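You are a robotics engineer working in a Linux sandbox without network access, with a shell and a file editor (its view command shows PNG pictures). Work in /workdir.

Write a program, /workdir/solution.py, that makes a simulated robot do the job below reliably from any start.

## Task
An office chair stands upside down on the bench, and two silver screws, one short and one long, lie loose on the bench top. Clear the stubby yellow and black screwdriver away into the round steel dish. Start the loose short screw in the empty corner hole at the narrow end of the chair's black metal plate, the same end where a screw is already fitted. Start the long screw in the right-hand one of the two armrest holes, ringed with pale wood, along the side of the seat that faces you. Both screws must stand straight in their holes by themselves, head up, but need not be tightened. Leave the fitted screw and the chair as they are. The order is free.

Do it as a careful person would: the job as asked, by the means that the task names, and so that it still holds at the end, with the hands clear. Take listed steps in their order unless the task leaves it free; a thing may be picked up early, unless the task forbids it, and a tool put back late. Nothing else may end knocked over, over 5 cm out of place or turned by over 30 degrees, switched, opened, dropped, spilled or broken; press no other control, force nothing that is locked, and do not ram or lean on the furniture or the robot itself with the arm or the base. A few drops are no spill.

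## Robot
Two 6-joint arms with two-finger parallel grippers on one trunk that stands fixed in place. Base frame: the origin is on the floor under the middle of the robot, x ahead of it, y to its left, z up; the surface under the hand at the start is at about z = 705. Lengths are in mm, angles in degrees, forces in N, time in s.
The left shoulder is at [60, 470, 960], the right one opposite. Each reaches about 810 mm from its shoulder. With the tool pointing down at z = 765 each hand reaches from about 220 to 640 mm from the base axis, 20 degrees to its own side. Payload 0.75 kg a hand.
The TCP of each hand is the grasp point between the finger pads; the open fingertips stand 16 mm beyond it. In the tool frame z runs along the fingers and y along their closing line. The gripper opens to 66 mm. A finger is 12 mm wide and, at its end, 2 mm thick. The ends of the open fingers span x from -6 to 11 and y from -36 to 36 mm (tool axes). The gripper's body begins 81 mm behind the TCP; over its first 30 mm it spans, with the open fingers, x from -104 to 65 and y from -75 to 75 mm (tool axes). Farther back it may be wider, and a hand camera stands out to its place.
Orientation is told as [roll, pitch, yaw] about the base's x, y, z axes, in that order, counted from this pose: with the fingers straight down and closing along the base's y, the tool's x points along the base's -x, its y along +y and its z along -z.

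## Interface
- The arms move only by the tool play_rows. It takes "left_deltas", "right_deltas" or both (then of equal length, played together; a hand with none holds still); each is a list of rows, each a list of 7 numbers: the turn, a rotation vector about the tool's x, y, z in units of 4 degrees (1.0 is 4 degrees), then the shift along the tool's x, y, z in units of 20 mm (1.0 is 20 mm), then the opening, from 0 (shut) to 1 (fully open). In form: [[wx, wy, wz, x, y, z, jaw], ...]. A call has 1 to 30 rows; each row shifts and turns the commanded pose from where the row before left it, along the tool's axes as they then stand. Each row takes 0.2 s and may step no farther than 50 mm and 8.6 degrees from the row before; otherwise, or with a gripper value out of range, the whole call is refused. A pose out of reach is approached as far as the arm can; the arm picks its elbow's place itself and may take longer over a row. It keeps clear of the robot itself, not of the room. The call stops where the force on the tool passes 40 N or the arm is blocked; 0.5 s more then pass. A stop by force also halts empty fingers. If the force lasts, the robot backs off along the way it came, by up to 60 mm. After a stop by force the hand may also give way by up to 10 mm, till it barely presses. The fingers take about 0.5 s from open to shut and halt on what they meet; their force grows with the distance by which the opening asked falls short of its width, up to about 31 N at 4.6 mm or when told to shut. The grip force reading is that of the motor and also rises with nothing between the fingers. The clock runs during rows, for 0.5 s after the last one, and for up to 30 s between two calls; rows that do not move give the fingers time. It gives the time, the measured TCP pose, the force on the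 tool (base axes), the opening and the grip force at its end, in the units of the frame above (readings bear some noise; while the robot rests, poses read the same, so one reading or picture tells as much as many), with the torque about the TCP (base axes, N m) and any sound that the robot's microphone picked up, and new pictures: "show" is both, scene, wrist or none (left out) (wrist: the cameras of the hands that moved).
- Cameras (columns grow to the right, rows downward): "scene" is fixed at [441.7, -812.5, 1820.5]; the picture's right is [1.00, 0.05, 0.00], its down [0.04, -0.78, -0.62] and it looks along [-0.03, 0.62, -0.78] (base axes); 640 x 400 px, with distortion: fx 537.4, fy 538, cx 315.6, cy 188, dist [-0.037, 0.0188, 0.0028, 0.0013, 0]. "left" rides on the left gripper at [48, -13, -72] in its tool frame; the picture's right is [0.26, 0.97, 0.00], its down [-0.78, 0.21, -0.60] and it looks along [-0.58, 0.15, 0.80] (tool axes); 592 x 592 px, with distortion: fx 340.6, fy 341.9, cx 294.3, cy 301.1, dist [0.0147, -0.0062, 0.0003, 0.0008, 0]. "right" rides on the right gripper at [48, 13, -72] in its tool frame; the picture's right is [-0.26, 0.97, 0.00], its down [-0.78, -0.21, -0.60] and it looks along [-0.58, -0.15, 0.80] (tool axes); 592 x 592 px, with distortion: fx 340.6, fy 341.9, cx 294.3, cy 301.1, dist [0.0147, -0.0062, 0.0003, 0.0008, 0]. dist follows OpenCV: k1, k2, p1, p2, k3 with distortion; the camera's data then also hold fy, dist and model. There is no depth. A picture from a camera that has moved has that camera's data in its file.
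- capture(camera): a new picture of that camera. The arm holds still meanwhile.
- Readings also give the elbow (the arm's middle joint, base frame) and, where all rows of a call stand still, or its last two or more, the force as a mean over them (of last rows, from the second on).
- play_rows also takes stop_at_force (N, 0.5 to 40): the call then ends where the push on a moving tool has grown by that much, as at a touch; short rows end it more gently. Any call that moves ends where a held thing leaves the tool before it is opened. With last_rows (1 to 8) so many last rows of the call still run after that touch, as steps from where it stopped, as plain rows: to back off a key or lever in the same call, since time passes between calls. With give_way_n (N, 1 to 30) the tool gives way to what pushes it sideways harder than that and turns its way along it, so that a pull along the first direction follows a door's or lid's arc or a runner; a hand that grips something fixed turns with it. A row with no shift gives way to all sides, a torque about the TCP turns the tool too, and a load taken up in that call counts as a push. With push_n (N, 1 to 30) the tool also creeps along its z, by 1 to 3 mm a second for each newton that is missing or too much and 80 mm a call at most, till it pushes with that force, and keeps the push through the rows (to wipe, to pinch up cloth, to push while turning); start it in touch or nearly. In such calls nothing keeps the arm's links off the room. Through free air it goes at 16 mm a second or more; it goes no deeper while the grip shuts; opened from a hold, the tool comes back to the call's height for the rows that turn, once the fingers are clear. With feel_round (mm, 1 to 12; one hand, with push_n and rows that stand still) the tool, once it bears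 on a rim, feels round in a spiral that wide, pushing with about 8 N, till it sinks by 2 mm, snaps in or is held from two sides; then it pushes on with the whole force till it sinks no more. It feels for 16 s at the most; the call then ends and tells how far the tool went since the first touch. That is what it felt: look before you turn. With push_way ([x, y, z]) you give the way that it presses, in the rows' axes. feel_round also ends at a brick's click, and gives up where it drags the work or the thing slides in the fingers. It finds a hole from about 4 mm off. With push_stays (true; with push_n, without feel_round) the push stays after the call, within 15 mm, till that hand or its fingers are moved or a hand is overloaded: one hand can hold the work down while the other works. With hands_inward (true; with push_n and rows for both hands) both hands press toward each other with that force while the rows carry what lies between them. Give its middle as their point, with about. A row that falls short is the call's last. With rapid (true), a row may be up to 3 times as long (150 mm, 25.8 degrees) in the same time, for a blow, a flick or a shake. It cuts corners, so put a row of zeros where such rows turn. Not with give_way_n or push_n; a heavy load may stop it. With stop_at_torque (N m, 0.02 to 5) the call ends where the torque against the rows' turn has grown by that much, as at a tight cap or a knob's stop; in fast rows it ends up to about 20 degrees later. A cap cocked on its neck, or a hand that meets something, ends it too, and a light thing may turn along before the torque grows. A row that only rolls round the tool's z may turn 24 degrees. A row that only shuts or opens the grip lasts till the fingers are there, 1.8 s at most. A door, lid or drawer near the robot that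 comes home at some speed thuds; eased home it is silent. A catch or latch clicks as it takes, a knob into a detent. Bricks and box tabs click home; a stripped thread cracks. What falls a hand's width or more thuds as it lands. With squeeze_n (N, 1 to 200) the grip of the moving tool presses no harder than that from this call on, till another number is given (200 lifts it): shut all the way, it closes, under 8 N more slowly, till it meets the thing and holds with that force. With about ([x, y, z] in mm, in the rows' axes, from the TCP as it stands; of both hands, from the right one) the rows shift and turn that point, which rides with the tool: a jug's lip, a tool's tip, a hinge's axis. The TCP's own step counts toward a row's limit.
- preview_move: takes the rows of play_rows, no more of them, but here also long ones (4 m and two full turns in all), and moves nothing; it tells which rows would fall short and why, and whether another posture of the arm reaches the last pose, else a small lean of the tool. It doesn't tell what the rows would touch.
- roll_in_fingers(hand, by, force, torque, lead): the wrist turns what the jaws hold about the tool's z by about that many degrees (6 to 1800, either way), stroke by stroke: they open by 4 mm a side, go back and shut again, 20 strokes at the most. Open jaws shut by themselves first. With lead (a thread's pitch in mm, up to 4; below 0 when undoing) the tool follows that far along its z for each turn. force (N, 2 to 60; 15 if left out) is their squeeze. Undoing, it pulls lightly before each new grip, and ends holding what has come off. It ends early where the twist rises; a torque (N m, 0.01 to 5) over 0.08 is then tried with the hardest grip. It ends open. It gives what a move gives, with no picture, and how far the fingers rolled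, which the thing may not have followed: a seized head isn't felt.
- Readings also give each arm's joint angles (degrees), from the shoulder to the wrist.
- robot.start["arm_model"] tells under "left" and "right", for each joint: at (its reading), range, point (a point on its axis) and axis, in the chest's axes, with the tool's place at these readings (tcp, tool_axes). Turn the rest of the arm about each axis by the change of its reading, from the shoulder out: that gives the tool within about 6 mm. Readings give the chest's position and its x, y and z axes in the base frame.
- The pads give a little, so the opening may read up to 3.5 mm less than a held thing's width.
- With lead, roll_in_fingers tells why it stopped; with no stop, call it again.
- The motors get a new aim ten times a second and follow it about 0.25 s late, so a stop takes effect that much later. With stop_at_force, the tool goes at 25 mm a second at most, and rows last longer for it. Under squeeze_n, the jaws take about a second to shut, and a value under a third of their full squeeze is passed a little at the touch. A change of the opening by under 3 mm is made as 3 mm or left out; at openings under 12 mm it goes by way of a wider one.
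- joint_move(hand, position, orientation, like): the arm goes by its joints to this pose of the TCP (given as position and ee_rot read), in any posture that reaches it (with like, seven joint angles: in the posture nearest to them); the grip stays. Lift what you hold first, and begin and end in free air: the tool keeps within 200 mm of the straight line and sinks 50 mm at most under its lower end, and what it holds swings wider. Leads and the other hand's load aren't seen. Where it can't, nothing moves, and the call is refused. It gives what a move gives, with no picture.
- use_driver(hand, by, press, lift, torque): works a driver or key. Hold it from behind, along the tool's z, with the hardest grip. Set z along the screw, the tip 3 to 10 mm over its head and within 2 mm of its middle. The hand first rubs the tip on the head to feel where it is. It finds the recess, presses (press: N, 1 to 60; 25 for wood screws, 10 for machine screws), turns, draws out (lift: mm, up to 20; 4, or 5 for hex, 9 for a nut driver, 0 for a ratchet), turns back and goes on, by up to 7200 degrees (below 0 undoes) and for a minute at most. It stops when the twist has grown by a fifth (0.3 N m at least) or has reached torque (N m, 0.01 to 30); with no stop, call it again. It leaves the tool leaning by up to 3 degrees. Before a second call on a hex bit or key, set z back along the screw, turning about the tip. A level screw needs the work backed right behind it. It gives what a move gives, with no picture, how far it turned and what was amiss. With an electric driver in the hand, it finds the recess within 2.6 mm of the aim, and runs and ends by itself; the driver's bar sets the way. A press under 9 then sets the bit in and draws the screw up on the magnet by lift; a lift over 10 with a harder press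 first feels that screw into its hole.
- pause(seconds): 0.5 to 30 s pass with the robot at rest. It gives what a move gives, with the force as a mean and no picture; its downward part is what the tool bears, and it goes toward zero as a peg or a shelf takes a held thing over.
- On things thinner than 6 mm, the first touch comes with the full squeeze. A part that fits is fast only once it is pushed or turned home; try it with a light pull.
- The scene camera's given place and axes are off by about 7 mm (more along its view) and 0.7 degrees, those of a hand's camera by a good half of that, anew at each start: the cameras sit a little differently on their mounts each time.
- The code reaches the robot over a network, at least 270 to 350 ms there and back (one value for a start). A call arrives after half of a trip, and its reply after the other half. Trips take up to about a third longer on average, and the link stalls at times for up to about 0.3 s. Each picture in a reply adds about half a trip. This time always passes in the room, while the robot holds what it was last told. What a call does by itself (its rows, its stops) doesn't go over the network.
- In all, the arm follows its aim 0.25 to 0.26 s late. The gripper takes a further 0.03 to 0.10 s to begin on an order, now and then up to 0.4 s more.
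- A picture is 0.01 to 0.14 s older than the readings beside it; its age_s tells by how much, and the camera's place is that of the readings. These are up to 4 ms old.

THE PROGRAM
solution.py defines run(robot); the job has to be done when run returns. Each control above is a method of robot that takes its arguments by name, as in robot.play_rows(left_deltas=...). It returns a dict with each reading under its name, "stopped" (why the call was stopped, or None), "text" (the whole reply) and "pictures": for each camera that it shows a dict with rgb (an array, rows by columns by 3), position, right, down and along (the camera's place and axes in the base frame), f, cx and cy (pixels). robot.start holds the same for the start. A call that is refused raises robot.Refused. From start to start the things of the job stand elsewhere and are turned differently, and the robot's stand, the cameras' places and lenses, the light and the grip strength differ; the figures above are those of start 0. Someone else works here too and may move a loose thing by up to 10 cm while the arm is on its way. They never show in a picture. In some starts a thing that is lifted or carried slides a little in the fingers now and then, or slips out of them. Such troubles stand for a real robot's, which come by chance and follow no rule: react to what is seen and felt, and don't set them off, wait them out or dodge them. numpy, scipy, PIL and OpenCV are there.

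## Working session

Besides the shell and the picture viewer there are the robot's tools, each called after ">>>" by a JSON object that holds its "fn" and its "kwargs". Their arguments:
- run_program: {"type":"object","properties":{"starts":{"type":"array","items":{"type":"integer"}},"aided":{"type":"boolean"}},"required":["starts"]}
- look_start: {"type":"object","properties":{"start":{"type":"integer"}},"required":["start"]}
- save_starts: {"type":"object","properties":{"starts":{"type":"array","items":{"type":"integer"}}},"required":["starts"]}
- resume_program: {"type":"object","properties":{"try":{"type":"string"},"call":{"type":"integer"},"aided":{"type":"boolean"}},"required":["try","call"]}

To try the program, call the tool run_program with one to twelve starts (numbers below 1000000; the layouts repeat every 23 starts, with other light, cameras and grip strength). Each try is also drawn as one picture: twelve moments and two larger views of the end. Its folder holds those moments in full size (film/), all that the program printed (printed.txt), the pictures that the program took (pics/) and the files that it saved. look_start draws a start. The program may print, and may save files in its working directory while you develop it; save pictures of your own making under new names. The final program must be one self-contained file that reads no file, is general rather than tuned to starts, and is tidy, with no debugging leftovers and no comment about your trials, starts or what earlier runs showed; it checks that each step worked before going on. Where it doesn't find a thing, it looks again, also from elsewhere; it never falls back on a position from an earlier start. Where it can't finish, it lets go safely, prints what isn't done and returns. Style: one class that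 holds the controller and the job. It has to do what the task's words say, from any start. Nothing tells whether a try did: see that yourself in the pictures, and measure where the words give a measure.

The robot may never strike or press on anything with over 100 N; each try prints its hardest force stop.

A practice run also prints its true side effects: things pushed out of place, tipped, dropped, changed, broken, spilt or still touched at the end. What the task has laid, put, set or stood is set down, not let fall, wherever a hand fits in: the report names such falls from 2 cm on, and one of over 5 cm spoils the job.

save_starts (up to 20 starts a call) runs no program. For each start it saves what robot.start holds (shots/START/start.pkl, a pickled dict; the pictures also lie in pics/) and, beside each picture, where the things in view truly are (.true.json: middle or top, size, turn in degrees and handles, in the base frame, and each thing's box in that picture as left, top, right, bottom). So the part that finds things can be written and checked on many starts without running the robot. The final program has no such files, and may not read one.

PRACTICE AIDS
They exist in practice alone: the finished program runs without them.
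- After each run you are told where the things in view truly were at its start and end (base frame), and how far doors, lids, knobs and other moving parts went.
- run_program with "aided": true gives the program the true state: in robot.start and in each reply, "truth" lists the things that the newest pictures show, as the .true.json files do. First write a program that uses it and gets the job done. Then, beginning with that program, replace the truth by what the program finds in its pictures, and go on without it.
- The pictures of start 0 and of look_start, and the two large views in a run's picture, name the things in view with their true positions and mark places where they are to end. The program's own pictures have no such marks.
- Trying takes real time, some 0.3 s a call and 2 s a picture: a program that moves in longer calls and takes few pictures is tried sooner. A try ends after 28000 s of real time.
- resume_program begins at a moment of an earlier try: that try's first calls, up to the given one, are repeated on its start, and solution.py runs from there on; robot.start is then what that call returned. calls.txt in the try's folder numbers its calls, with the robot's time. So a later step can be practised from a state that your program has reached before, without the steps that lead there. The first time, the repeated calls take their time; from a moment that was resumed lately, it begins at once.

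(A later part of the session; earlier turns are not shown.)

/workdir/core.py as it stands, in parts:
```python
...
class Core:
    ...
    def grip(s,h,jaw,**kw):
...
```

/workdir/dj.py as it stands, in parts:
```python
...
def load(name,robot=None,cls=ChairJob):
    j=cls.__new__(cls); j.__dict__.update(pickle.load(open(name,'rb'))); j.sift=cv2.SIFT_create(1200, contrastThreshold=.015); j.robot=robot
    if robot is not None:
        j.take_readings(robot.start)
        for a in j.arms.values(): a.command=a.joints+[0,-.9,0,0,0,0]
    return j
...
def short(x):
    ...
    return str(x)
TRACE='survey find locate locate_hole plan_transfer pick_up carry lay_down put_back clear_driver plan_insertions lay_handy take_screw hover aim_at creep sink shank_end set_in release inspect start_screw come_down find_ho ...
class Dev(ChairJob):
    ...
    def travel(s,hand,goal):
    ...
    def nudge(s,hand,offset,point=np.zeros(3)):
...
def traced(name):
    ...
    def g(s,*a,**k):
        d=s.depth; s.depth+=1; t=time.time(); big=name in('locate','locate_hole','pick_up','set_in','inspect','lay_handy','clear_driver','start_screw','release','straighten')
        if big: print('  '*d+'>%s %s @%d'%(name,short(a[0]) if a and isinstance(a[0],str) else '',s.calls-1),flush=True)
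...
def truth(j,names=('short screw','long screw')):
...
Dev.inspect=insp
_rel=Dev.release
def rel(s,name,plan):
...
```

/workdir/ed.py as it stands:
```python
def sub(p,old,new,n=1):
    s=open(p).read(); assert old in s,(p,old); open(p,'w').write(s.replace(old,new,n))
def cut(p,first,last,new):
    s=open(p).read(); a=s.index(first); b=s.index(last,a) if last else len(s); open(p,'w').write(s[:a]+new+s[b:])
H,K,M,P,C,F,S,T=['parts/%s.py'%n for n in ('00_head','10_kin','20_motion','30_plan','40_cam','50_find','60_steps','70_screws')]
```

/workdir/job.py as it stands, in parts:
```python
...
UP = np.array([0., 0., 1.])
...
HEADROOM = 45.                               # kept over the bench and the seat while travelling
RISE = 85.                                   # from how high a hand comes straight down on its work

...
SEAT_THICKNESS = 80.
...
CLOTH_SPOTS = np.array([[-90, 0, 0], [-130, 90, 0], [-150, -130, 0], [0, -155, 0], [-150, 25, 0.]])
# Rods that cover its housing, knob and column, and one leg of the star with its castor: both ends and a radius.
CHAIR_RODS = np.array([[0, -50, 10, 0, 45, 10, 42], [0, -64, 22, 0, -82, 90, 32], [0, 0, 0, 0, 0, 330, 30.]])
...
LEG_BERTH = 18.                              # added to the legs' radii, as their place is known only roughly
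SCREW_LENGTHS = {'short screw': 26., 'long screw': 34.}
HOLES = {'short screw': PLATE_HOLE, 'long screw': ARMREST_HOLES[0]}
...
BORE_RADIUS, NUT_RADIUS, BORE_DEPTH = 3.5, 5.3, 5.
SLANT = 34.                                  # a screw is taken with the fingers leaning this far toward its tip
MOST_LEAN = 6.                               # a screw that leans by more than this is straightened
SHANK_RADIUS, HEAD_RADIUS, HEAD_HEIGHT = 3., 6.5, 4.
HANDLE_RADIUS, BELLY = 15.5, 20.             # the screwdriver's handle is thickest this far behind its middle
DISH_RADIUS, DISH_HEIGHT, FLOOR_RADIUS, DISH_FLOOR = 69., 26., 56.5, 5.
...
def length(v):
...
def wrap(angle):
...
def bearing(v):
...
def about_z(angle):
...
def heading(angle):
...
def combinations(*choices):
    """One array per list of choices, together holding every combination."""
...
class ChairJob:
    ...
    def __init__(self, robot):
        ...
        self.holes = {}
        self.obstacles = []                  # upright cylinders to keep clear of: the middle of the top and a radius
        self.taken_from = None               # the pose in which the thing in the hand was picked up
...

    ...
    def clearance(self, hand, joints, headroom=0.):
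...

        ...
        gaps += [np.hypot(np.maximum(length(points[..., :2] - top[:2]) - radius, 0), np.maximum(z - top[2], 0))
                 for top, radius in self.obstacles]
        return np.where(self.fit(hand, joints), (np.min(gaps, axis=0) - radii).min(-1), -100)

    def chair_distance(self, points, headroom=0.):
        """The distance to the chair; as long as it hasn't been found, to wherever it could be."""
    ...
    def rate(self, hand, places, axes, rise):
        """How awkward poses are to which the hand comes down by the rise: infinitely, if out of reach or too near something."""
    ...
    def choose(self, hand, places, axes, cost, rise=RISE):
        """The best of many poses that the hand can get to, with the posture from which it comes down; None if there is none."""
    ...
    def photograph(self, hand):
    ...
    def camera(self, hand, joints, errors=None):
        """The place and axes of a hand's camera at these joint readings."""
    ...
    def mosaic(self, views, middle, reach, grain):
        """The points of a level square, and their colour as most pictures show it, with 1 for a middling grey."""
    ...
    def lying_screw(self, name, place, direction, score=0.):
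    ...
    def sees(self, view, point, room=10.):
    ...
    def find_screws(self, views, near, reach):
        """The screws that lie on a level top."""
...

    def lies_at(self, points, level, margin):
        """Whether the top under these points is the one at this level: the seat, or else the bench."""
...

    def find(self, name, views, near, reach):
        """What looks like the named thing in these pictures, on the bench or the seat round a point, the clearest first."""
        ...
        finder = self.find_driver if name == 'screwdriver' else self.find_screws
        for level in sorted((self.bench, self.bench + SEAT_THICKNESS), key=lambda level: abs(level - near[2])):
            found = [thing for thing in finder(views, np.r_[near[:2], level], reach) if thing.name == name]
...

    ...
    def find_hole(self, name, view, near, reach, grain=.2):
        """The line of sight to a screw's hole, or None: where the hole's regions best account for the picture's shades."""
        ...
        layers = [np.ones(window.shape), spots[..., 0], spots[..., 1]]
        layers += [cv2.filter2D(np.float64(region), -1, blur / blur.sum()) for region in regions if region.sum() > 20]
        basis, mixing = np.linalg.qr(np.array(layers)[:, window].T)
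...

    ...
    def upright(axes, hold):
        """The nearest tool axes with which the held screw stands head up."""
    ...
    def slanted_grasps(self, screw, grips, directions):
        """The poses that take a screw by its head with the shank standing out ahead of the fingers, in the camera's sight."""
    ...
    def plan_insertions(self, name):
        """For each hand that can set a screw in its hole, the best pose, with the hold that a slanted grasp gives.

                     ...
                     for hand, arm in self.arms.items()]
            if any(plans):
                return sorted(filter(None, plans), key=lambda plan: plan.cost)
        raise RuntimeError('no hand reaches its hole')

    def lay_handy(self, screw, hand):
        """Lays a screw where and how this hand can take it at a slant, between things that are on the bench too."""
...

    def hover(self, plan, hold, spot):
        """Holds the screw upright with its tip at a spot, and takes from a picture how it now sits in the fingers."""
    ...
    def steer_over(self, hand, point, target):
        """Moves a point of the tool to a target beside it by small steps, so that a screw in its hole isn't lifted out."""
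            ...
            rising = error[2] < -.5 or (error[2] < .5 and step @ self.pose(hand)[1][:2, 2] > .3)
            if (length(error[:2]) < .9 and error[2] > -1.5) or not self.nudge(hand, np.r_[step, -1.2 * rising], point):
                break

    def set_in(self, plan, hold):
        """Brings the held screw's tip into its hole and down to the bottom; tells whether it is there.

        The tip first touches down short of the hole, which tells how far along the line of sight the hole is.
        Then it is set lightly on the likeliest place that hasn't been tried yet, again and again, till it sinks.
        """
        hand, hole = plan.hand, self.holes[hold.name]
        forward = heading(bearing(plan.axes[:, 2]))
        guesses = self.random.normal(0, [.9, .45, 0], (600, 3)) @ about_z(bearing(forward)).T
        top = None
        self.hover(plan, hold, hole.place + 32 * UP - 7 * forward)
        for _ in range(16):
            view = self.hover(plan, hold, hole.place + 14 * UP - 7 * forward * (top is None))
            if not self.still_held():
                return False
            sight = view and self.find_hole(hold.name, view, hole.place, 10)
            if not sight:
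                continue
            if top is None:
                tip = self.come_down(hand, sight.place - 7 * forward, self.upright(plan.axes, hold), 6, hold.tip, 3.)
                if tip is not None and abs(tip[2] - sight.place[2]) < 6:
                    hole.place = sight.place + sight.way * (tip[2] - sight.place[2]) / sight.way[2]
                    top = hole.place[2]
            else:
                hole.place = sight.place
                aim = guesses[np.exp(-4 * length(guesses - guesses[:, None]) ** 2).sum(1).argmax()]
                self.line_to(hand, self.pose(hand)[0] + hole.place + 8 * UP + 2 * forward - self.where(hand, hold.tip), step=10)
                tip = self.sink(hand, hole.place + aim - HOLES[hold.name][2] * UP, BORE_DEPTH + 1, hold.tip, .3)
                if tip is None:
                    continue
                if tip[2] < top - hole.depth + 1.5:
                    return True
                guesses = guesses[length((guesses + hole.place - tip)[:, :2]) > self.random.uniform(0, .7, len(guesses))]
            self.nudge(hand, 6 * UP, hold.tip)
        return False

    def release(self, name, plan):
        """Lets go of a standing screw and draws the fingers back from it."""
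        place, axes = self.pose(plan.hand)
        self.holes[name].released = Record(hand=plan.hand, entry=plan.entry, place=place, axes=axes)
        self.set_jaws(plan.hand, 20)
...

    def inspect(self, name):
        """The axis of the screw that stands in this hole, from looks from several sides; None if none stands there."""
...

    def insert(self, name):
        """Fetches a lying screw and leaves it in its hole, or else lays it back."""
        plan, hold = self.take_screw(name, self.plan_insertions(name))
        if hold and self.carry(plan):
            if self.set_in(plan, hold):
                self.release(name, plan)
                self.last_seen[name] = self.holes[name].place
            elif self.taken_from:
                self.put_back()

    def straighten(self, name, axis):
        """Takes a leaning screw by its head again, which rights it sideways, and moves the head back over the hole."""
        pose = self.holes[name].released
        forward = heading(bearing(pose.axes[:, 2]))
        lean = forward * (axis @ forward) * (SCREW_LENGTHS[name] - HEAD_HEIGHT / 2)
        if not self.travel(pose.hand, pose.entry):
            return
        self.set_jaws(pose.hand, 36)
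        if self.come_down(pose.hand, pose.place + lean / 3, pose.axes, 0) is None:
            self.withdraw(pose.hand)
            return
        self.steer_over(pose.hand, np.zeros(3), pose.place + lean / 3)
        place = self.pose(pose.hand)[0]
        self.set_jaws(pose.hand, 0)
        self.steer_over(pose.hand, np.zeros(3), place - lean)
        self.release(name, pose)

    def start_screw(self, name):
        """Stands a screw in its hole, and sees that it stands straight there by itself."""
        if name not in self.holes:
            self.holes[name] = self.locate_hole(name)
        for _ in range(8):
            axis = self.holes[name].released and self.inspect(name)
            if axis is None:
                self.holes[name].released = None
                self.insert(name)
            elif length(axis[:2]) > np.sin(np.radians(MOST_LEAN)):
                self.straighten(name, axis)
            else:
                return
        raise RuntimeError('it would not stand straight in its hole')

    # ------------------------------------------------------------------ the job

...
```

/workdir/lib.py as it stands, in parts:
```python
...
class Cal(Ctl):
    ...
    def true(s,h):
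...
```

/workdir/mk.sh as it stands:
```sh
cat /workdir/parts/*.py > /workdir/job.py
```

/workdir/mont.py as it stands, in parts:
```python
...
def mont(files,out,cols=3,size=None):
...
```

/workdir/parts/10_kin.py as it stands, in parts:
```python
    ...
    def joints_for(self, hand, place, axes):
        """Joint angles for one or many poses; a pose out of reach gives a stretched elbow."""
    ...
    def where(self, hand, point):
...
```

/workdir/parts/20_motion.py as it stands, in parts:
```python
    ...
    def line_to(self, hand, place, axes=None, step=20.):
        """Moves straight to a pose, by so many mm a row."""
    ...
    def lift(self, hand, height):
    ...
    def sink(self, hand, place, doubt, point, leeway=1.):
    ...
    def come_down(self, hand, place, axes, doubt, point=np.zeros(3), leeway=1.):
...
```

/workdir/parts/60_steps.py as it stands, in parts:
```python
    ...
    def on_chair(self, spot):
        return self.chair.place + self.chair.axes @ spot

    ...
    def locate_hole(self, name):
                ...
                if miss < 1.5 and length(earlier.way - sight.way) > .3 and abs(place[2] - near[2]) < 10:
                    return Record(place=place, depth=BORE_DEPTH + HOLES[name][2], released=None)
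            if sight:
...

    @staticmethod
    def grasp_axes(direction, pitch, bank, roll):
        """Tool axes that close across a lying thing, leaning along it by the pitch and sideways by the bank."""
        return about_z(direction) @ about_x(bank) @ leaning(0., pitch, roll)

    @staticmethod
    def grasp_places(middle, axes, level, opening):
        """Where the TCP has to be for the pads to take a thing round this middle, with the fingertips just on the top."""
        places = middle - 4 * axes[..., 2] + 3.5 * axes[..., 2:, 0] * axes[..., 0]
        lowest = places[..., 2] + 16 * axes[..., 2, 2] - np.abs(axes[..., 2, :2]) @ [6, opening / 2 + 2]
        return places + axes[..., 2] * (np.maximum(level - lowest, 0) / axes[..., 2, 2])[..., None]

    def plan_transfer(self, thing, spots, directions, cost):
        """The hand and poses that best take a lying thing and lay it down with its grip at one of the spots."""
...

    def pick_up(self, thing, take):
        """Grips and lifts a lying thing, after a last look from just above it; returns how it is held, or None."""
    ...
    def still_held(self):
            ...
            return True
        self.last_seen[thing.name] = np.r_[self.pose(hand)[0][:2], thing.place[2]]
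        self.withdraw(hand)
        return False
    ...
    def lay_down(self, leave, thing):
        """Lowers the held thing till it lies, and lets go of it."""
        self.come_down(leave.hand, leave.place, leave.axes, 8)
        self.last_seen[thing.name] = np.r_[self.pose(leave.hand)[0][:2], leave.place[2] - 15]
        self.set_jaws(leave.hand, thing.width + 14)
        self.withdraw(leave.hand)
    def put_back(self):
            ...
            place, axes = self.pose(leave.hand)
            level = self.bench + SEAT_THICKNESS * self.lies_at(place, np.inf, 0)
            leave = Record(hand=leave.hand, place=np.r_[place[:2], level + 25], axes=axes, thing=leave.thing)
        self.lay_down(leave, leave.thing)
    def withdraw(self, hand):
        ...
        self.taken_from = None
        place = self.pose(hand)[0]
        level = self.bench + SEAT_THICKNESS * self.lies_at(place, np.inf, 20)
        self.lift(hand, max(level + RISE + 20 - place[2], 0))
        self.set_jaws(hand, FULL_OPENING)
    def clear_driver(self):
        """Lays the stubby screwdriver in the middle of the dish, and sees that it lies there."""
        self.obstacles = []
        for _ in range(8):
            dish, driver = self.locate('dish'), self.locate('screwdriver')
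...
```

```bash
cd /workdir; cat > t26.py <<'E'
from dj import *
from mont import mont
ims=[]
for f in ['runs/035_start3/at_c35.pkl','runs/035_start14/at_c36.pkl','runs/029_start9/at_survey.pkl','runs/028_start4/state.pkl','runs/028_start2/state.pkl','runs/028_start1/state.pkl']:
    j=load(f)
    pts,col=j.mosaic(j.views[:16],np.array([450,0,705.]),600,3.)
    im=np.clip(col*90,0,255).astype(np.uint8)[::-1,::-1,::-1].copy()
    for x in range(200,1000,100):
        for y in range(-500,501,100):
            cv2.circle(im,(int(200-y/3),int(200-(x-450)/3)),1,(0,0,255) if (x,y)!=(300,0) else (0,255,0),-1)
    cv2.putText(im,f[5:16],(3,14),0,.5,(0,255,0))
    ims.append(im[:330])
mont(ims,'m.png',3,1.3)
E
python3 t26.py; python3 -c "
import json
for t in json.load(open('shots/5/pics/000_scene.true.json'))['things']: print(t)
" | cut -c1-220
```

```text
{'name': 'stubby screwdriver', 'centre': [396.0, -191.0, 801.0], 'size': [31.0, 31.0, 98.0], 'yaw': -62.0, 'tilt': 90, 'foot_top_z': [785.0, 816.0], 'box': [254, 181, 297, 212]}
{'name': 'screw dish', 'centre': [223.0, -42.0, 718.0], 'size': [138.0, 138.0, 26.0], 'yaw': 61.0, 'tilt': 0, 'foot_top_z': [705.0, 731.0], 'box': [358, 198, 432, 258]}
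{'name': 'short screw', 'centre': [447.0, 74.0, 710.0], 'size': [13.0, 13.0, 26.0], 'yaw': -45.0, 'tilt': 81, 'foot_top_z': [700.0, 720.0], 'box': [332, 334, 345, 349]}
{'name': 'near left plate hole', 'top': [581.0, -184.0, 780.0], 'size': [7.0, 7.0], 'yaw': -147.0}
{'name': 'long screw', 'centre': [368.0, 37.0, 710.0], 'size': [13.0, 13.0, 34.0], 'yaw': -135.0, 'tilt': 84, 'foot_top_z': [700.0, 720.0], 'box': [352, 295, 371, 307]}
{'name': 'near right armrest hole', 'top': [385.0, -194.0, 780.0], 'size': [7.0, 7.0], 'yaw': -147.0}
{'name': 'castor', 'centre': [352.0, -71.0, 1167.0], 'size': [54.0, 46.0, 81.0], 'yaw': -147.0, 'tilt': 0, 'foot_top_z': [1126.0, 1207.0], 'box': [312, -7, 362, 58]}
{'name': 'gas lift', 'centre': [547.0, -302.0, 1061.0], 'moves': 'slides', 'axis': [0.0, 0.0, 1.0], 'now': -0.0, 'shut_open': [-100.0, 0.0], 'box': [97, 6, 165, 130]}
{'name': 'five-star base', 'centre': [547.0, -302.0, 1120.0], 'moves': 'turns', 'axis': [0.0, 0.0, 1.0], 'pivot': [547.0, -302.0, 1086.0], 'now': -0.0, 'shut_open': [0.0, 360.0], 'box': [-26, -25, 345, 213]}
{'name': 'tension knob', 'centre': [494.0, -354.0, 852.0], 'handles': [[492.0, -356.0, 864.0]], 'moves': 'turns', 'axis': [0.16, 0.16, -0.97], 'pivot': [501.0, -347.0, 807.0], 'now': 360.0, 'shut_open': [0.0, 1440.0], 'b
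{'name': 'tilt housing', 'centre': [542.0, -307.0, 840.0], 'moves': 'turns', 'axis': [-0.71, 0.71, 0.0], 'pivot': [537.0, -311.0, 806.0], 'now': -0.0, 'shut_open': [0.0, 12.0], 'box': [142, 126, 202, 212]}
{'name': 'tilt mechanism', 'centre': [551.0, -297.0, 803.0], 'size': [227.0, 216.0, 35.0], 'yaw': -135.0, 'tilt': 0, 'foot_top_z': [785.0, 820.0], 'box': [110, 152, 245, 257]}
{'name': 'height lever', 'centre': [633.0, -353.0, 845.0], 'handles': [[651.0, -356.0, 860.0]], 'moves': 'turns', 'axis': [0.71, 0.71, 0.0], 'pivot': [588.0, -312.0, 811.0], 'now': -0.0, 'shut_open': [0.0, 12.0], 'box': 
{'name': 'chair seat', 'centre': [569.0, -305.0, 745.0], 'size': [518.0, 502.0, 80.0], 'yaw': -147.0, 'tilt': 0, 'foot_top_z': [705.0, 785.0], 'box': [26, 122, 313, 349]}
{'name': 'castor socket', 'centre': [719.0, -57.0, 1135.0], 'moves': 'turns', 'axis': [0.0, 0.0, 1.0], 'pivot': [719.0, -57.0, 1146.0], 'now': -0.0, 'shut_open': [0.0, 360.0], 'box': [24, 179, 44, 191]}
{'name': 'castor', 'centre': [704.0, -66.0, 1167.0], 'size': [54.0, 46.0, 81.0], 'yaw': -147.0, 'tilt': 0, 'foot_top_z': [1126.0, 1207.0], 'box': [-9, 105, 75, 189]}
```

View /workdir/m.png

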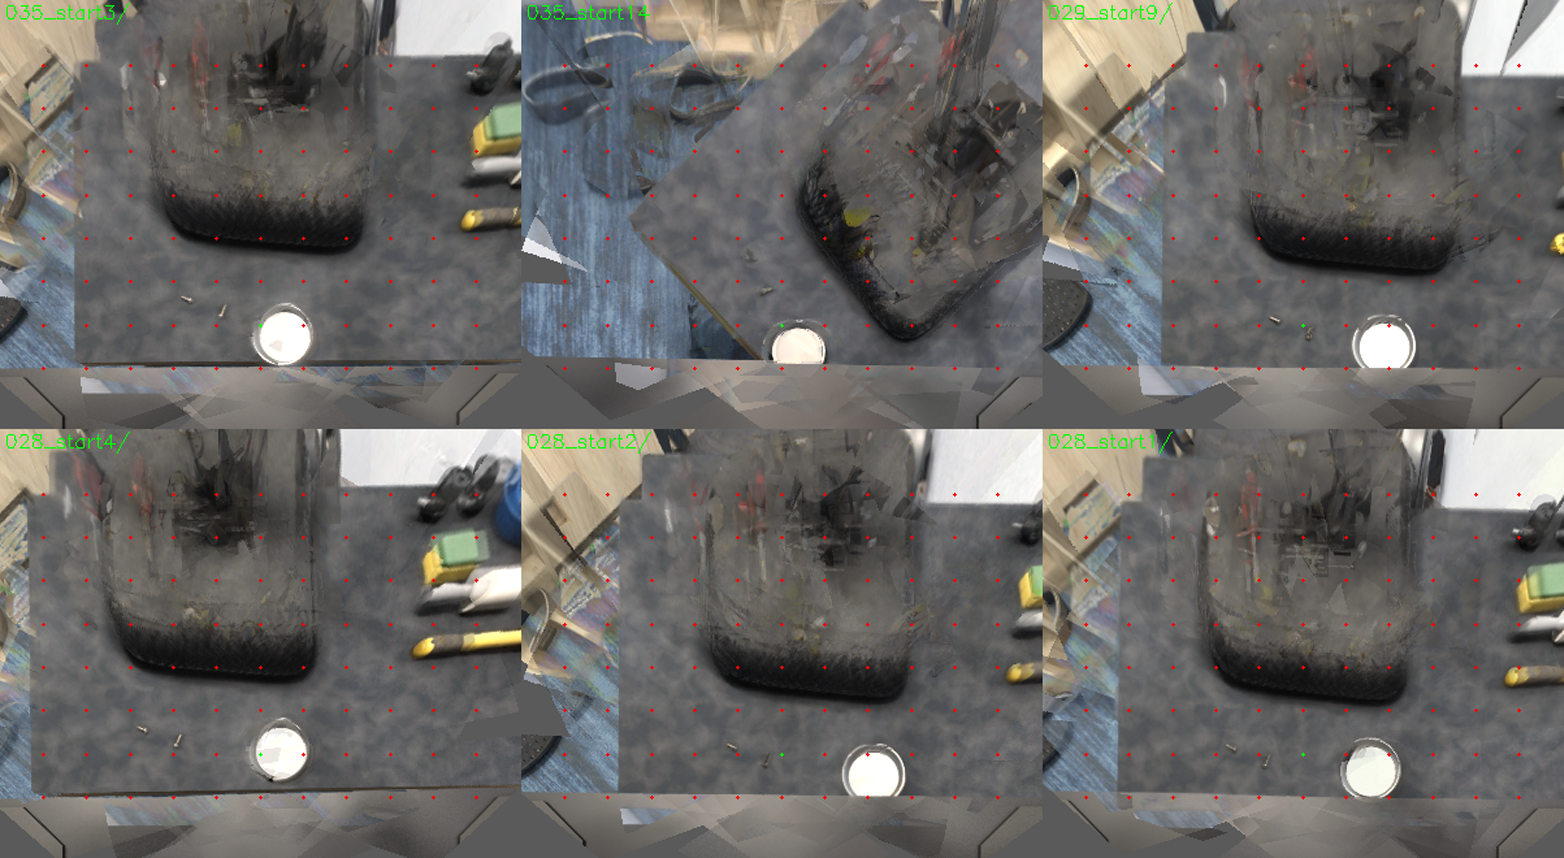

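```bash
cd /workdir; cat > t27.py <<'E'
from dj import *
from mont import mont
ims=[]
for f in ['runs/035_start3/at_c917.pkl','runs/035_start14/at_c542.pkl']:
    j=load(f)
    vs=[v for v in j.views[16:] if j.sees(v,j.on_chair(np.array([-170,30,0])))][:14]; print(len(vs))
    pts,col=j.mosaic(vs,j.on_chair(np.array([-100,20,0])),270,.8)
    im=np.clip(col*90,0,255).astype(np.uint8)[::-1,::-1,::-1].copy(); c=pts[337,337] if len(pts)>674 else None
    n=len(pts)//2; c=pts[n,n]
    for x in range(-250,1,50):
        for y in range(-200,251,50):
            p=j.on_chair(np.array([x,y,0]))-c
            cv2.circle(im,(int(n-p[1]/.8),int(n-p[0]/.8)),2,(0,0,255) if (x,y)!=(-200,0) else (0,255,0),-1)
    ims.append(im)
mont(ims,'m.png',2,1)
E
python3 t27.py
```

```text
6
2
```

View /workdir/m.png

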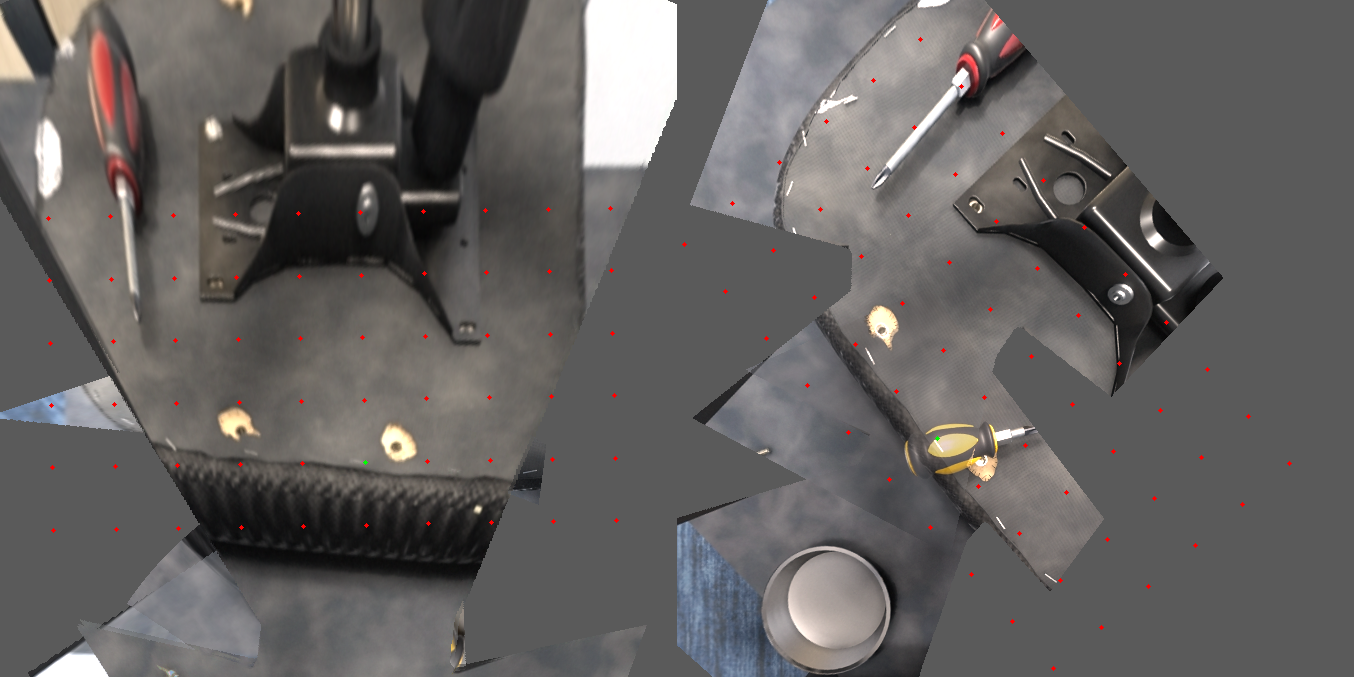

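```bash
cd /workdir; cat > e1.py <<'E'
from ed import *
sub(H,"RISE = 85. ","LEVEL_DOUBT = 12.                            # how far from its expected height a top may be felt\nRISE = 85. ")
sub(H,"# Rods that cover its housing","HANDY_SPOTS = np.array(list(product((-150, -130, -110), (0, 25, 50, 75), [0.])))    # bare cloth to lay a screw on\n# Rods that cover its housing")
sub(H,"MOST_LEAN = 6. ","REST_LEAN = 3.5                              # a started screw is left resting on the wall of its hole at this angle\nMOST_LEAN = 6. ")
sub(H,"self.obstacles = []                  # upright cylinders to keep clear of: the middle of the top and a radius",
      "self.obstacles = {}                  # upright cylinders to keep clear of, by name: the middle of the top and a radius")
sub(P,"for top, radius in self.obstacles]","for top, radius in self.obstacles.values()]")
sub(F,"for level in sorted((self.bench, self.bench + SEAT_THICKNESS), key=lambda level: abs(level - near[2])):",
      "for level in near[2], self.bench + SEAT_THICKNESS * (near[2] < self.bench + SEAT_THICKNESS / 2):")
cut(S,"    @staticmethod\n    def grasp_places","    def plan_transfer",'''    @staticmethod
    def fingertip_level(places, axes, opening):
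        return places[..., 2] + 16 * axes[..., 2, 2] - np.abs(axes[..., 2, :2]) @ [6, opening / 2 + 2]

    def grasp_places(self, middle, axes, level, opening):
        """Where the TCP has to be for the pads to take a thing round this middle, with the fingertips just on the top."""
        places = middle - 4 * axes[..., 2] + 3.5 * axes[..., 2:, 0] * axes[..., 0]
        return places + axes[..., 2] * (np.maximum(level - self.fingertip_level(places, axes, opening), 0) / axes[..., 2, 2])[..., None]

''')
cut(S,"    def pick_up(","    @staticmethod\n    def hold_of",'''    def straddle(self, thing, take):
        """Sets the open fingertips down on both sides of a lying thing; returns the thing as last seen, or None.

        The touch tells the true level of the top. A screw is looked at again from there, and the fingers are set anew if they are off.
        """
        hand, axes, near, doubt = take.hand, take.axes, thing.place, LEVEL_DOUBT
        self.line_to(hand, take.place + 40 * UP, axes)
        for touches in range(5):
            view = self.photograph(hand)
            eye = self.camera(hand, view.joints)[0]
            found = self.find(thing.name, [view], eye + (thing.place - eye) * (eye - near)[2] / (eye - thing.place)[2], 20)
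            turn = wrap(found[0].heading - thing.heading) if found else 180
            if abs(turn) > 20 or length(found[0].grip - thing.grip) > 30:
                return None
            thing, axes = found[0], about_z(turn) @ axes
            place = self.grasp_places(thing.grip, axes, thing.place[2], thing.opening)
            if touches and (np.abs((place - self.pose(hand)[0]) @ axes) < [2, 4, 3]).all():
                return thing
            if touches:
                self.lift(hand, 8)
            rest = self.come_down(hand, place, axes, doubt)
            if rest is None or rest[2] > place[2] + LEVEL_DOUBT + 3:
                return None
            if thing.name not in SCREW_LENGTHS:
                return thing
            near, doubt = np.r_[near[:2], self.fingertip_level(*self.pose(hand), thing.opening)], 4
        return None

    def pick_up(self, thing, take):
        """Grips and lifts a lying thing; returns how it is held, or None."""
        hand = take.hand
        if not self.travel(hand, take.entry):
            return None
        self.set_jaws(hand, thing.opening)
        seen = self.straddle(thing, take)
        if seen:
            place, axes = self.pose(hand)
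            if abs(self.set_jaws(hand, 0) / thing.width - 1) < .2:
                self.taken_from = Record(hand=hand, place=place, axes=axes, thing=seen,
                                         entry=self.joints_for(hand, place + RISE * UP, axes))
                self.lift(hand, RISE)
                return self.hold_of(seen, place, axes) if self.still_held() else None
            self.set_jaws(hand, thing.opening)
        self.withdraw(hand)
        return None

''')
cut(S,"        self.come_down(leave.hand, leave.place, leave.axes, 8)","        self.set_jaws(leave.hand, thing.width + 14)",'''        self.come_down(leave.hand, leave.place, leave.axes, LEVEL_DOUBT, leeway=2.)
        place, axes = self.pose(leave.hand)
        self.last_seen[thing.name] = np.r_[place[:2], self.level_under(place)]
''')
sub(S,"""            level = self.bench + SEAT_THICKNESS * self.lies_at(place, np.inf, 0)
            leave = Record(hand=leave.hand, place=np.r_[place[:2], level + 25], axes=axes, thing=leave.thing)""",
"""            leave = Record(hand=leave.hand, place=np.r_[place[:2], self.level_under(place) + 16], axes=axes, thing=leave.thing)""")
sub(S,"""        level = self.bench + SEAT_THICKNESS * self.lies_at(place, np.inf, 20)
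        self.lift(hand, max(level + RISE + 20 - place[2], 0))""","""        self.lift(hand, max(self.level_under(place, 20) + RISE + 20 - place[2], 0))""")
sub(S,"        self.last_seen[thing.name] = np.r_[self.pose(hand)[0][:2], thing.place[2]]\n","        place = self.pose(hand)[0]\n        self.last_seen[thing.name] = np.r_[place[:2], self.level_under(place)]\n")
sub(S,"        self.obstacles = []\n","        self.obstacles.pop('dish', None)\n")
cut(F,"    def lies_at(","    def find(self",'''    def level_under(self, points, margin=0.):
        """The level of the seat or of the bench, whichever lies under these points; the seat counts as wider by the margin."""
        return self.bench + SEAT_THICKNESS * (self.chair_distance(points * [1, 1, 0] + (self.bench + 10) * UP) < margin)

    def lies_at(self, points, level, margin):
        return np.abs(self.level_under(points, margin) - level) < SEAT_THICKNESS / 2

''')
cut(T,"    def lay_handy(","    def hover(",'''    def lay_handy(self, screw, plans):
        """Lays a screw on the seat, turned so that a hand which reaches its hole can take it at a slant."""
        index, turns = combinations(range(len(HANDY_SPOTS)), range(-90, 91, 15))
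        spots = self.on_chair(HANDY_SPOTS[index.astype(int)]) + (screw.grip - screw.place)[2] * UP
        directions = self.chair.heading + turns
        cost = np.min([plan.cost + np.max([self.rate(plan.hand, *self.slanted_grasps(screw, spots, directions + turn), RISE)
                                           for turn in (-12, 12)], axis=0) for plan in plans], axis=0)
        take, leave = self.plan_transfer(screw, spots, directions, cost + length(spots - spots.mean(0)) / 50)
        if self.pick_up(screw, take) and self.carry(leave):
            self.lay_down(leave, screw)

    def take_screw(self, name):
        """Takes a lying screw at a slant, if need be after laying it handier; returns the plan for that hand and the hold."""
        plans = self.plan_insertions(name)
        for _ in range(3):
            self.obstacles['dish'] = self.locate('dish').place + (DISH_FLOOR + 2 * HANDLE_RADIUS) * UP, DISH_RADIUS
            screw = self.locate(name)
            for plan in plans:
                take = self.choose(plan.hand, *self.slanted_grasps(screw, screw.grip[None], np.array([screw.heading])), np.zeros(1))
                if take and take.cost < 4:
                    return plan, self.pick_up(screw, take)
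            self.lay_handy(screw, plans)
        return None, None

''')
sub(T,"""            if any(plans):
                return sorted(filter(None, plans), key=lambda plan: plan.cost)""","""            plans = sorted(filter(None, plans), key=lambda plan: plan.cost)
            if plans:
                return [plan for plan in plans if plan.cost < plans[0].cost + 3]""")
sub(T,"self.take_screw(name, self.plan_insertions(name))","self.take_screw(name)")
sub(S,"        return self.chair.place + self.chair.axes @ spot","        return self.chair.place + spot @ self.chair.axes.T")
sub(T,"error[2] > -1.5)","error[2] > -.7)")
cut(T,"    def set_in(","    def inspect(",'''    def set_in(self, plan, hold):
        """Brings the held screw's tip into its hole and down to the bottom; tells whether it is there.

        The tip first touches down short of the hole, which tells how far along the line of sight the hole is; this is
        done again if the screw shifts in the fingers. Then the tip is set lightly on the likeliest place that hasn't
        been tried yet, again and again, till it sinks.
        """
        hand, hole = plan.hand, self.holes[hold.name]
        forward = heading(bearing(plan.axes[:, 2]))
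        guesses = self.random.normal(0, [.9, .45, 0], (600, 3)) @ about_z(bearing(forward)).T
        top = None
        self.hover(plan, hold, hole.place + 32 * UP - 7 * forward)
        first_tip = gauged_tip = hold.tip
        for _ in range(16):
            view = self.hover(plan, hold, hole.place + 14 * UP - 7 * forward * (top is None))
            if not self.still_held() or abs((hold.tip - first_tip) @ hold.axis) > 3:
                return False
            sight = view and self.find_hole(hold.name, view, hole.place, 10)
            if not sight:
                continue
            if top is None or abs((hold.tip - gauged_tip) @ hold.axis) > .7:
                tip = self.come_down(hand, sight.place - 7 * forward, self.upright(plan.axes, hold), 6, hold.tip, 3.)
                if tip is not None and abs(tip[2] - sight.place[2]) < 7:
                    hole.place = sight.place + sight.way * (tip[2] - sight.place[2]) / sight.way[2]
                    top, gauged_tip = hole.place[2], hold.tip
            else:
                hole.place = sight.place
                aim = guesses[np.exp(-4 * length(guesses - guesses[:, None]) ** 2).sum(1).argmax()]
                self.line_to(hand, self.pose(hand)[0] + hole.place + 8 * UP + 2 * forward - self.where(hand, hold.tip), step=10)
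                tip = self.sink(hand, hole.place + aim - HOLES[hold.name][2] * UP, BORE_DEPTH + 1, hold.tip, .3)
                if tip is None:
                    continue
                if tip[2] < top - hole.depth + 1.5:
                    return True
                guesses = guesses[length((guesses + hole.place - tip)[:, :2]) > self.random.uniform(0, .7, len(guesses))]
            self.nudge(hand, 6 * UP, hold.tip)
        return False

    def leave_standing(self, name, pose, way):
        """Lets go of a screw that the hand would hold upright at this pose, and draws the fingers back from it.

        A loose screw doesn't balance on its tip, so it is first moved this way till it rests on the wall of its hole.
        """
        hand, hole = pose.hand, self.holes[name]
        corner = heading(self.chair.heading + 45 + 90 * ((bearing(way) - self.chair.heading) // 90))
        self.steer_over(hand, np.zeros(3), pose.place + corner * (.7 + SCREW_LENGTHS[name] * np.radians(REST_LEAN)))
        self.let_go(hand)
        hole.stood = pose
        self.obstacles[name] = hole.place + (SCREW_LENGTHS[name] - hole.depth) * UP, 2 * HEAD_RADIUS

    def let_go(self, hand):
        self.set_jaws(hand, 20)
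        self.set_jaws(hand, 36)
        place, axes = self.pose(hand)
        self.line_to(hand, place - 20 * axes[:, 2] + 20 * UP, step=8)
        self.withdraw(hand)

''')
cut(T,"    def insert(","    # ------------------------------------------------------------------ the job",'''    def insert(self, name):
        """Fetches a lying screw and leaves it in its hole, or else lays it back."""
        plan, hold = self.take_screw(name)
        if hold and self.carry(plan):
            if self.set_in(plan, hold):
                plan.place, plan.axes = self.pose(plan.hand)
                self.leave_standing(name, plan, -plan.axes[:, 2])
                self.last_seen[name] = self.holes[name].place
            elif self.taken_from:
                self.put_back()

    def straighten(self, name, axis):
        """Takes a leaning screw by its head again, which rights it sideways, and moves the head back over the hole."""
        pose = self.holes[name].stood
        forward = heading(bearing(pose.axes[:, 2]))
        lean = forward * (axis @ forward) * (SCREW_LENGTHS[name] - HEAD_HEIGHT / 2)
        if not self.travel(pose.hand, pose.entry):
            return
        self.set_jaws(pose.hand, 36)
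        if self.come_down(pose.hand, pose.place + lean / 2, pose.axes, 0) is None:
            self.withdraw(pose.hand)
            return
        self.steer_over(pose.hand, np.zeros(3), pose.place + lean / 2)
        pose.place = pose.place + forward * ((self.pose(pose.hand)[0] - lean - pose.place) @ forward)
        self.set_jaws(pose.hand, 0)
        self.leave_standing(name, pose, -axis)

    def start_screw(self, name):
        """Stands a screw in its hole, and sees that it stands straight there by itself."""
        if name not in self.holes:
            self.holes[name] = self.locate_hole(name)
        for _ in range(8):
            axis = self.holes[name].stood and self.inspect(name)
            if axis is not None and length(axis[:2]) < np.sin(np.radians(MOST_LEAN)):
                return
            self.obstacles.pop(name, None)
            if axis is None:
                self.holes[name].stood = None
                self.insert(name)
            else:
                self.straighten(name, axis)
        raise RuntimeError('it would not stand straight in its hole')

''')
sub(S,"released=None","stood=None")
sub('dj.py',"release inspect start_screw","leave_standing straddle inspect start_screw")
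sub('dj.py',"'start_screw','release',","'start_screw',")
cut('dj.py',"_rel=Dev.release","_att=",'''_rel=Dev.let_go
def rel(s,hand):
    s.photograph(hand); truth(s); return _rel(s,hand)
Dev.let_go=rel
''')
sub('dj.py',"    if robot is not None:\n","    if not isinstance(getattr(j,'obstacles',None),dict): j.obstacles={}\n    for h in getattr(j,'holes',{}).values():\n        if not hasattr(h,'stood'): h.stood=None\n    if robot is not None:\n")
E
python3 e1.py && sh mk.sh && cat > t28.py <<'E'
from dj import *
import json,glob
for f,n in [('runs/035_start3/at_c35.pkl',3),('runs/035_start14/at_c36.pkl',14),('runs/029_start9/at_survey.pkl',9),('runs/028_start4/state.pkl',4),('runs/028_start2/state.pkl',2),('runs/028_start1/state.pkl',1),('runs/028_start5/state.pkl',5),('runs/028_start20/state.pkl',20),('runs/028_start0/state.pkl',0),('runs/028_start15/state.pkl',15)]:
    j=load(f); j.chair.berth=LEG_BERTH; j.holes={}; j.random=np.random.default_rng(0)
    T={t['name']:t for p in glob.glob('shots/%d/pics/*.true.json'%n) for t in json.load(open(p))['things']}
    j.obstacles={'dish':(np.r_[T['screw dish']['centre'][:2],741],DISH_RADIUS)}
    print('start',n,'chair',short(j.chair.place),j.chair.heading,len(j.chair.rods))
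    for name in SCREW_LENGTHS:
        t0=time.time()
        j.holes[name]=Record(place=j.on_chair(HOLES[name]),depth=5+HOLES[name][2])
        try: plans=j.plan_insertions(name)
        except RuntimeError as e: print(e); continue
        s=j.find_screws(j.views[:16],np.r_[T[name]['centre'][:2],705.],30); s=[x for x in s if x.name==name]
        if not s: print('nf'); continue
        s=s[0]
        d=[(p.hand,round(p.cost,1),round(bearing(p.axes[:,2])),round(j.rate(p.hand,*j.slanted_grasps(s,s.grip[None],np.array([s.heading])),RISE)[0],1)) for p in plans]
        def pu(screw,take): print('   take',take.hand,round(take.cost,1),end=' '); return True
        def ca(leave): print('leave',round(leave.cost,1),short((leave.place-j.chair.place)@j.chair.axes),round(bearing(leave.axes[:,1])),end=' '); return False
        j.pick_up=pu; j.carry=ca
        print(' ',name,round(s.heading),'berth',j.chair.berth,d,end='')
        try: j.lay_handy(s,plans)
        except RuntimeError as e: print(e,end='')
        print(' %.0fs'%(time.time()-t0))
        j.obstacles[name]=(j.holes[name].place+20*UP,13)
E
python3 t28.py 2>&1 | sed 's/np.float64//g'
```

```text
start 3 chair [692.,-33.,785.] 1 13
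  short screw 59 berth 18.0 [('left', (2.6), -58, (2.3))]   take left 3.7 leave 8.1 [-152.2,77.2,17.1] 46  2s
  long screw -23 berth 18.0 [('right', (1.0), 12, (inf)), ('left', (1.8), -28, (inf))]   take left 5.0 leave 6.9 [-152.9,77.9,19.4] 46  2s
start 14 chair [536.,-315.,785.] -49 13
nf
  long screw -67 berth 18.0 [('right', (0.7), 30, (inf)), ('left', (3.5), -64, (inf))]no hand can move the long screw 2s
start 9 chair [644.,-138.,785.] -1 13
nf
  long screw -23 berth 18.0 [('right', (0.9), 10, (inf))]   take right 2.0 leave 9.3 [-150.8,-2.4,16.7] 104  2s
start 4 chair [689.,72.,785.] 0 13
Traceback (most recent call last):
  File "/workdir/t28.py", line 13, in <module>
    s=j.find_screws(j.views[:16],np.r_[T[name]['centre'][:2],705.],30); s=[x for x in s if x.name==name]
  File "/workdir/job.py", line 755, in find_screws
    glint[length(points - self.last_seen['dish']) < DISH_RADIUS + 15] = 0
                          ^^^^^^^^^^^^^^
AttributeError: 'ChairJob' object has no attribute 'last_seen'
```

```bash
cd /workdir; python3 - <<'E'
from ed import *
cut('t28.py',"        s=j.find_screws","        d=[","        s=j.lying_screw(name,np.r_[T[name]['centre'][:2],705.],{'short screw':59,'long screw':-22}[name]-45*(n in (5,14,20)))\n")
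E
python3 t28.py 2>&1 | sed 's/np.float64//g'
```

```text
start 3 chair [692.,-33.,785.] 1 13
  short screw 59 berth 18.0 [('left', (2.6), -58, (2.1))]   take left 3.1 leave 8.1 [-152.2,77.2,17.1] 46  0s
  long screw -22 berth 18.0 [('right', (1.0), 12, (inf)), ('left', (1.8), -28, (inf))]   take left 4.1 leave 6.9 [-152.9,77.9,19.4] 46  0s
start 14 chair [536.,-315.,785.] -49 13
  short screw 14 berth 18.0 [('right', (6.0), -52, (inf))]no hand can move the short screw 0s
  long screw -67 berth 18.0 [('right', (0.7), 30, (inf)), ('left', (3.5), -64, (inf))]no hand can move the long screw 0s
start 9 chair [644.,-138.,785.] -1 13
  short screw 59 berth 18.0 [('right', (2.2), 16, (inf)), ('left', (3.9), -44, (inf))]no hand can move the short screw 0s
  long screw -22 berth 18.0 [('right', (0.9), 10, (inf))]   take right 6.9 leave 4.5 [-150.,20.3,20.5] 179  0s
start 4 chair [689.,72.,785.] 0 13
  short screw 59 berth 18.0 [('left', (1.9), -56, (1.8))]   take left 2.2 leave 6.4 [-150.4,76.4,16.9] 15  0s
  long screw -22 berth 18.0 [('right', (0.9), 22, (inf)), ('left', (1.0), -14, (inf))]   take left 3.7 leave 5.2 [-150.5,76.9,19.2] 15  0s
start 2 chair [650.,-87.,785.] -1 13
  short screw 59 berth 18.0 [('left', (2.7), -18, (inf)), ('right', (3.8), 42, (inf))]no hand can move the short screw 0s
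  long screw -22 berth 18.0 [('right', (1.0), 12, (inf)), ('left', (2.3), -34, (inf))]   take right 5.8 leave 10.7 [-150.8,68.2,18.5] -166  0s
start 1 chair [647.,-39.,785.] -1 13
  short screw 59 berth 18.0 [('left', (1.9), -10, (1.8))]   take left 3.1 leave 6.5 [-150.8,78.,17.1] 14  0s
  long screw -22 berth 18.0 [('left', (0.9), -26, (inf)), ('right', (1.0), 14, (inf))]   take left 3.1 leave 9.4 [-151.3,53.6,16.8] -16  0s
start 5 chair [530.,-315.,785.] -49 13
  short screw 14 berth 0.0 [('right', (7.6), -54, (inf))]no hand can move the short screw 0s
  long screw -67 berth 18.0 [('right', (1.4), 4, (inf)), ('left', (3.4), -64, (inf))]no hand can move the long screw 0s
start 20 chair [533.,-297.,785.] -45 13
  short screw 14 berth 0.0 [('right', (7.5), -50, (inf))]no hand can move the short screw 0s
  long screw -67 berth 18.0 [('right', (1.3), 10, (inf)), ('left', (3.1), -46, (inf))]no hand can move the long screw 0s
start 0 chair [704.,-39.,785.] -1 13
  short screw 59 berth 18.0 [('left', (3.3), -14, (1.8))]   take left 4.3 leave 8.6 [-153.3,78.3,16.5] 44  0s
  long screw -22 berth 18.0 [('right', (1.0), 10, (inf)), ('left', (2.1), -28, (inf))]   take left 4.1 leave 8.2 [-152.9,77.9,19.4] 44  0s
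start 15 chair [692.,-30.,785.] 0 13
  short screw 59 berth 18.0 [('left', (2.6), -58, (1.8))]   take left 3.1 leave 8.1 [-152.2,77.2,17.1] 45  0s
  long screw -22 berth 18.0 [('right', (1.0), 12, (inf)), ('left', (1.5), -26, (inf))]   take left 4.1 leave 6.6 [-152.9,77.9,19.4] 45  0s
```

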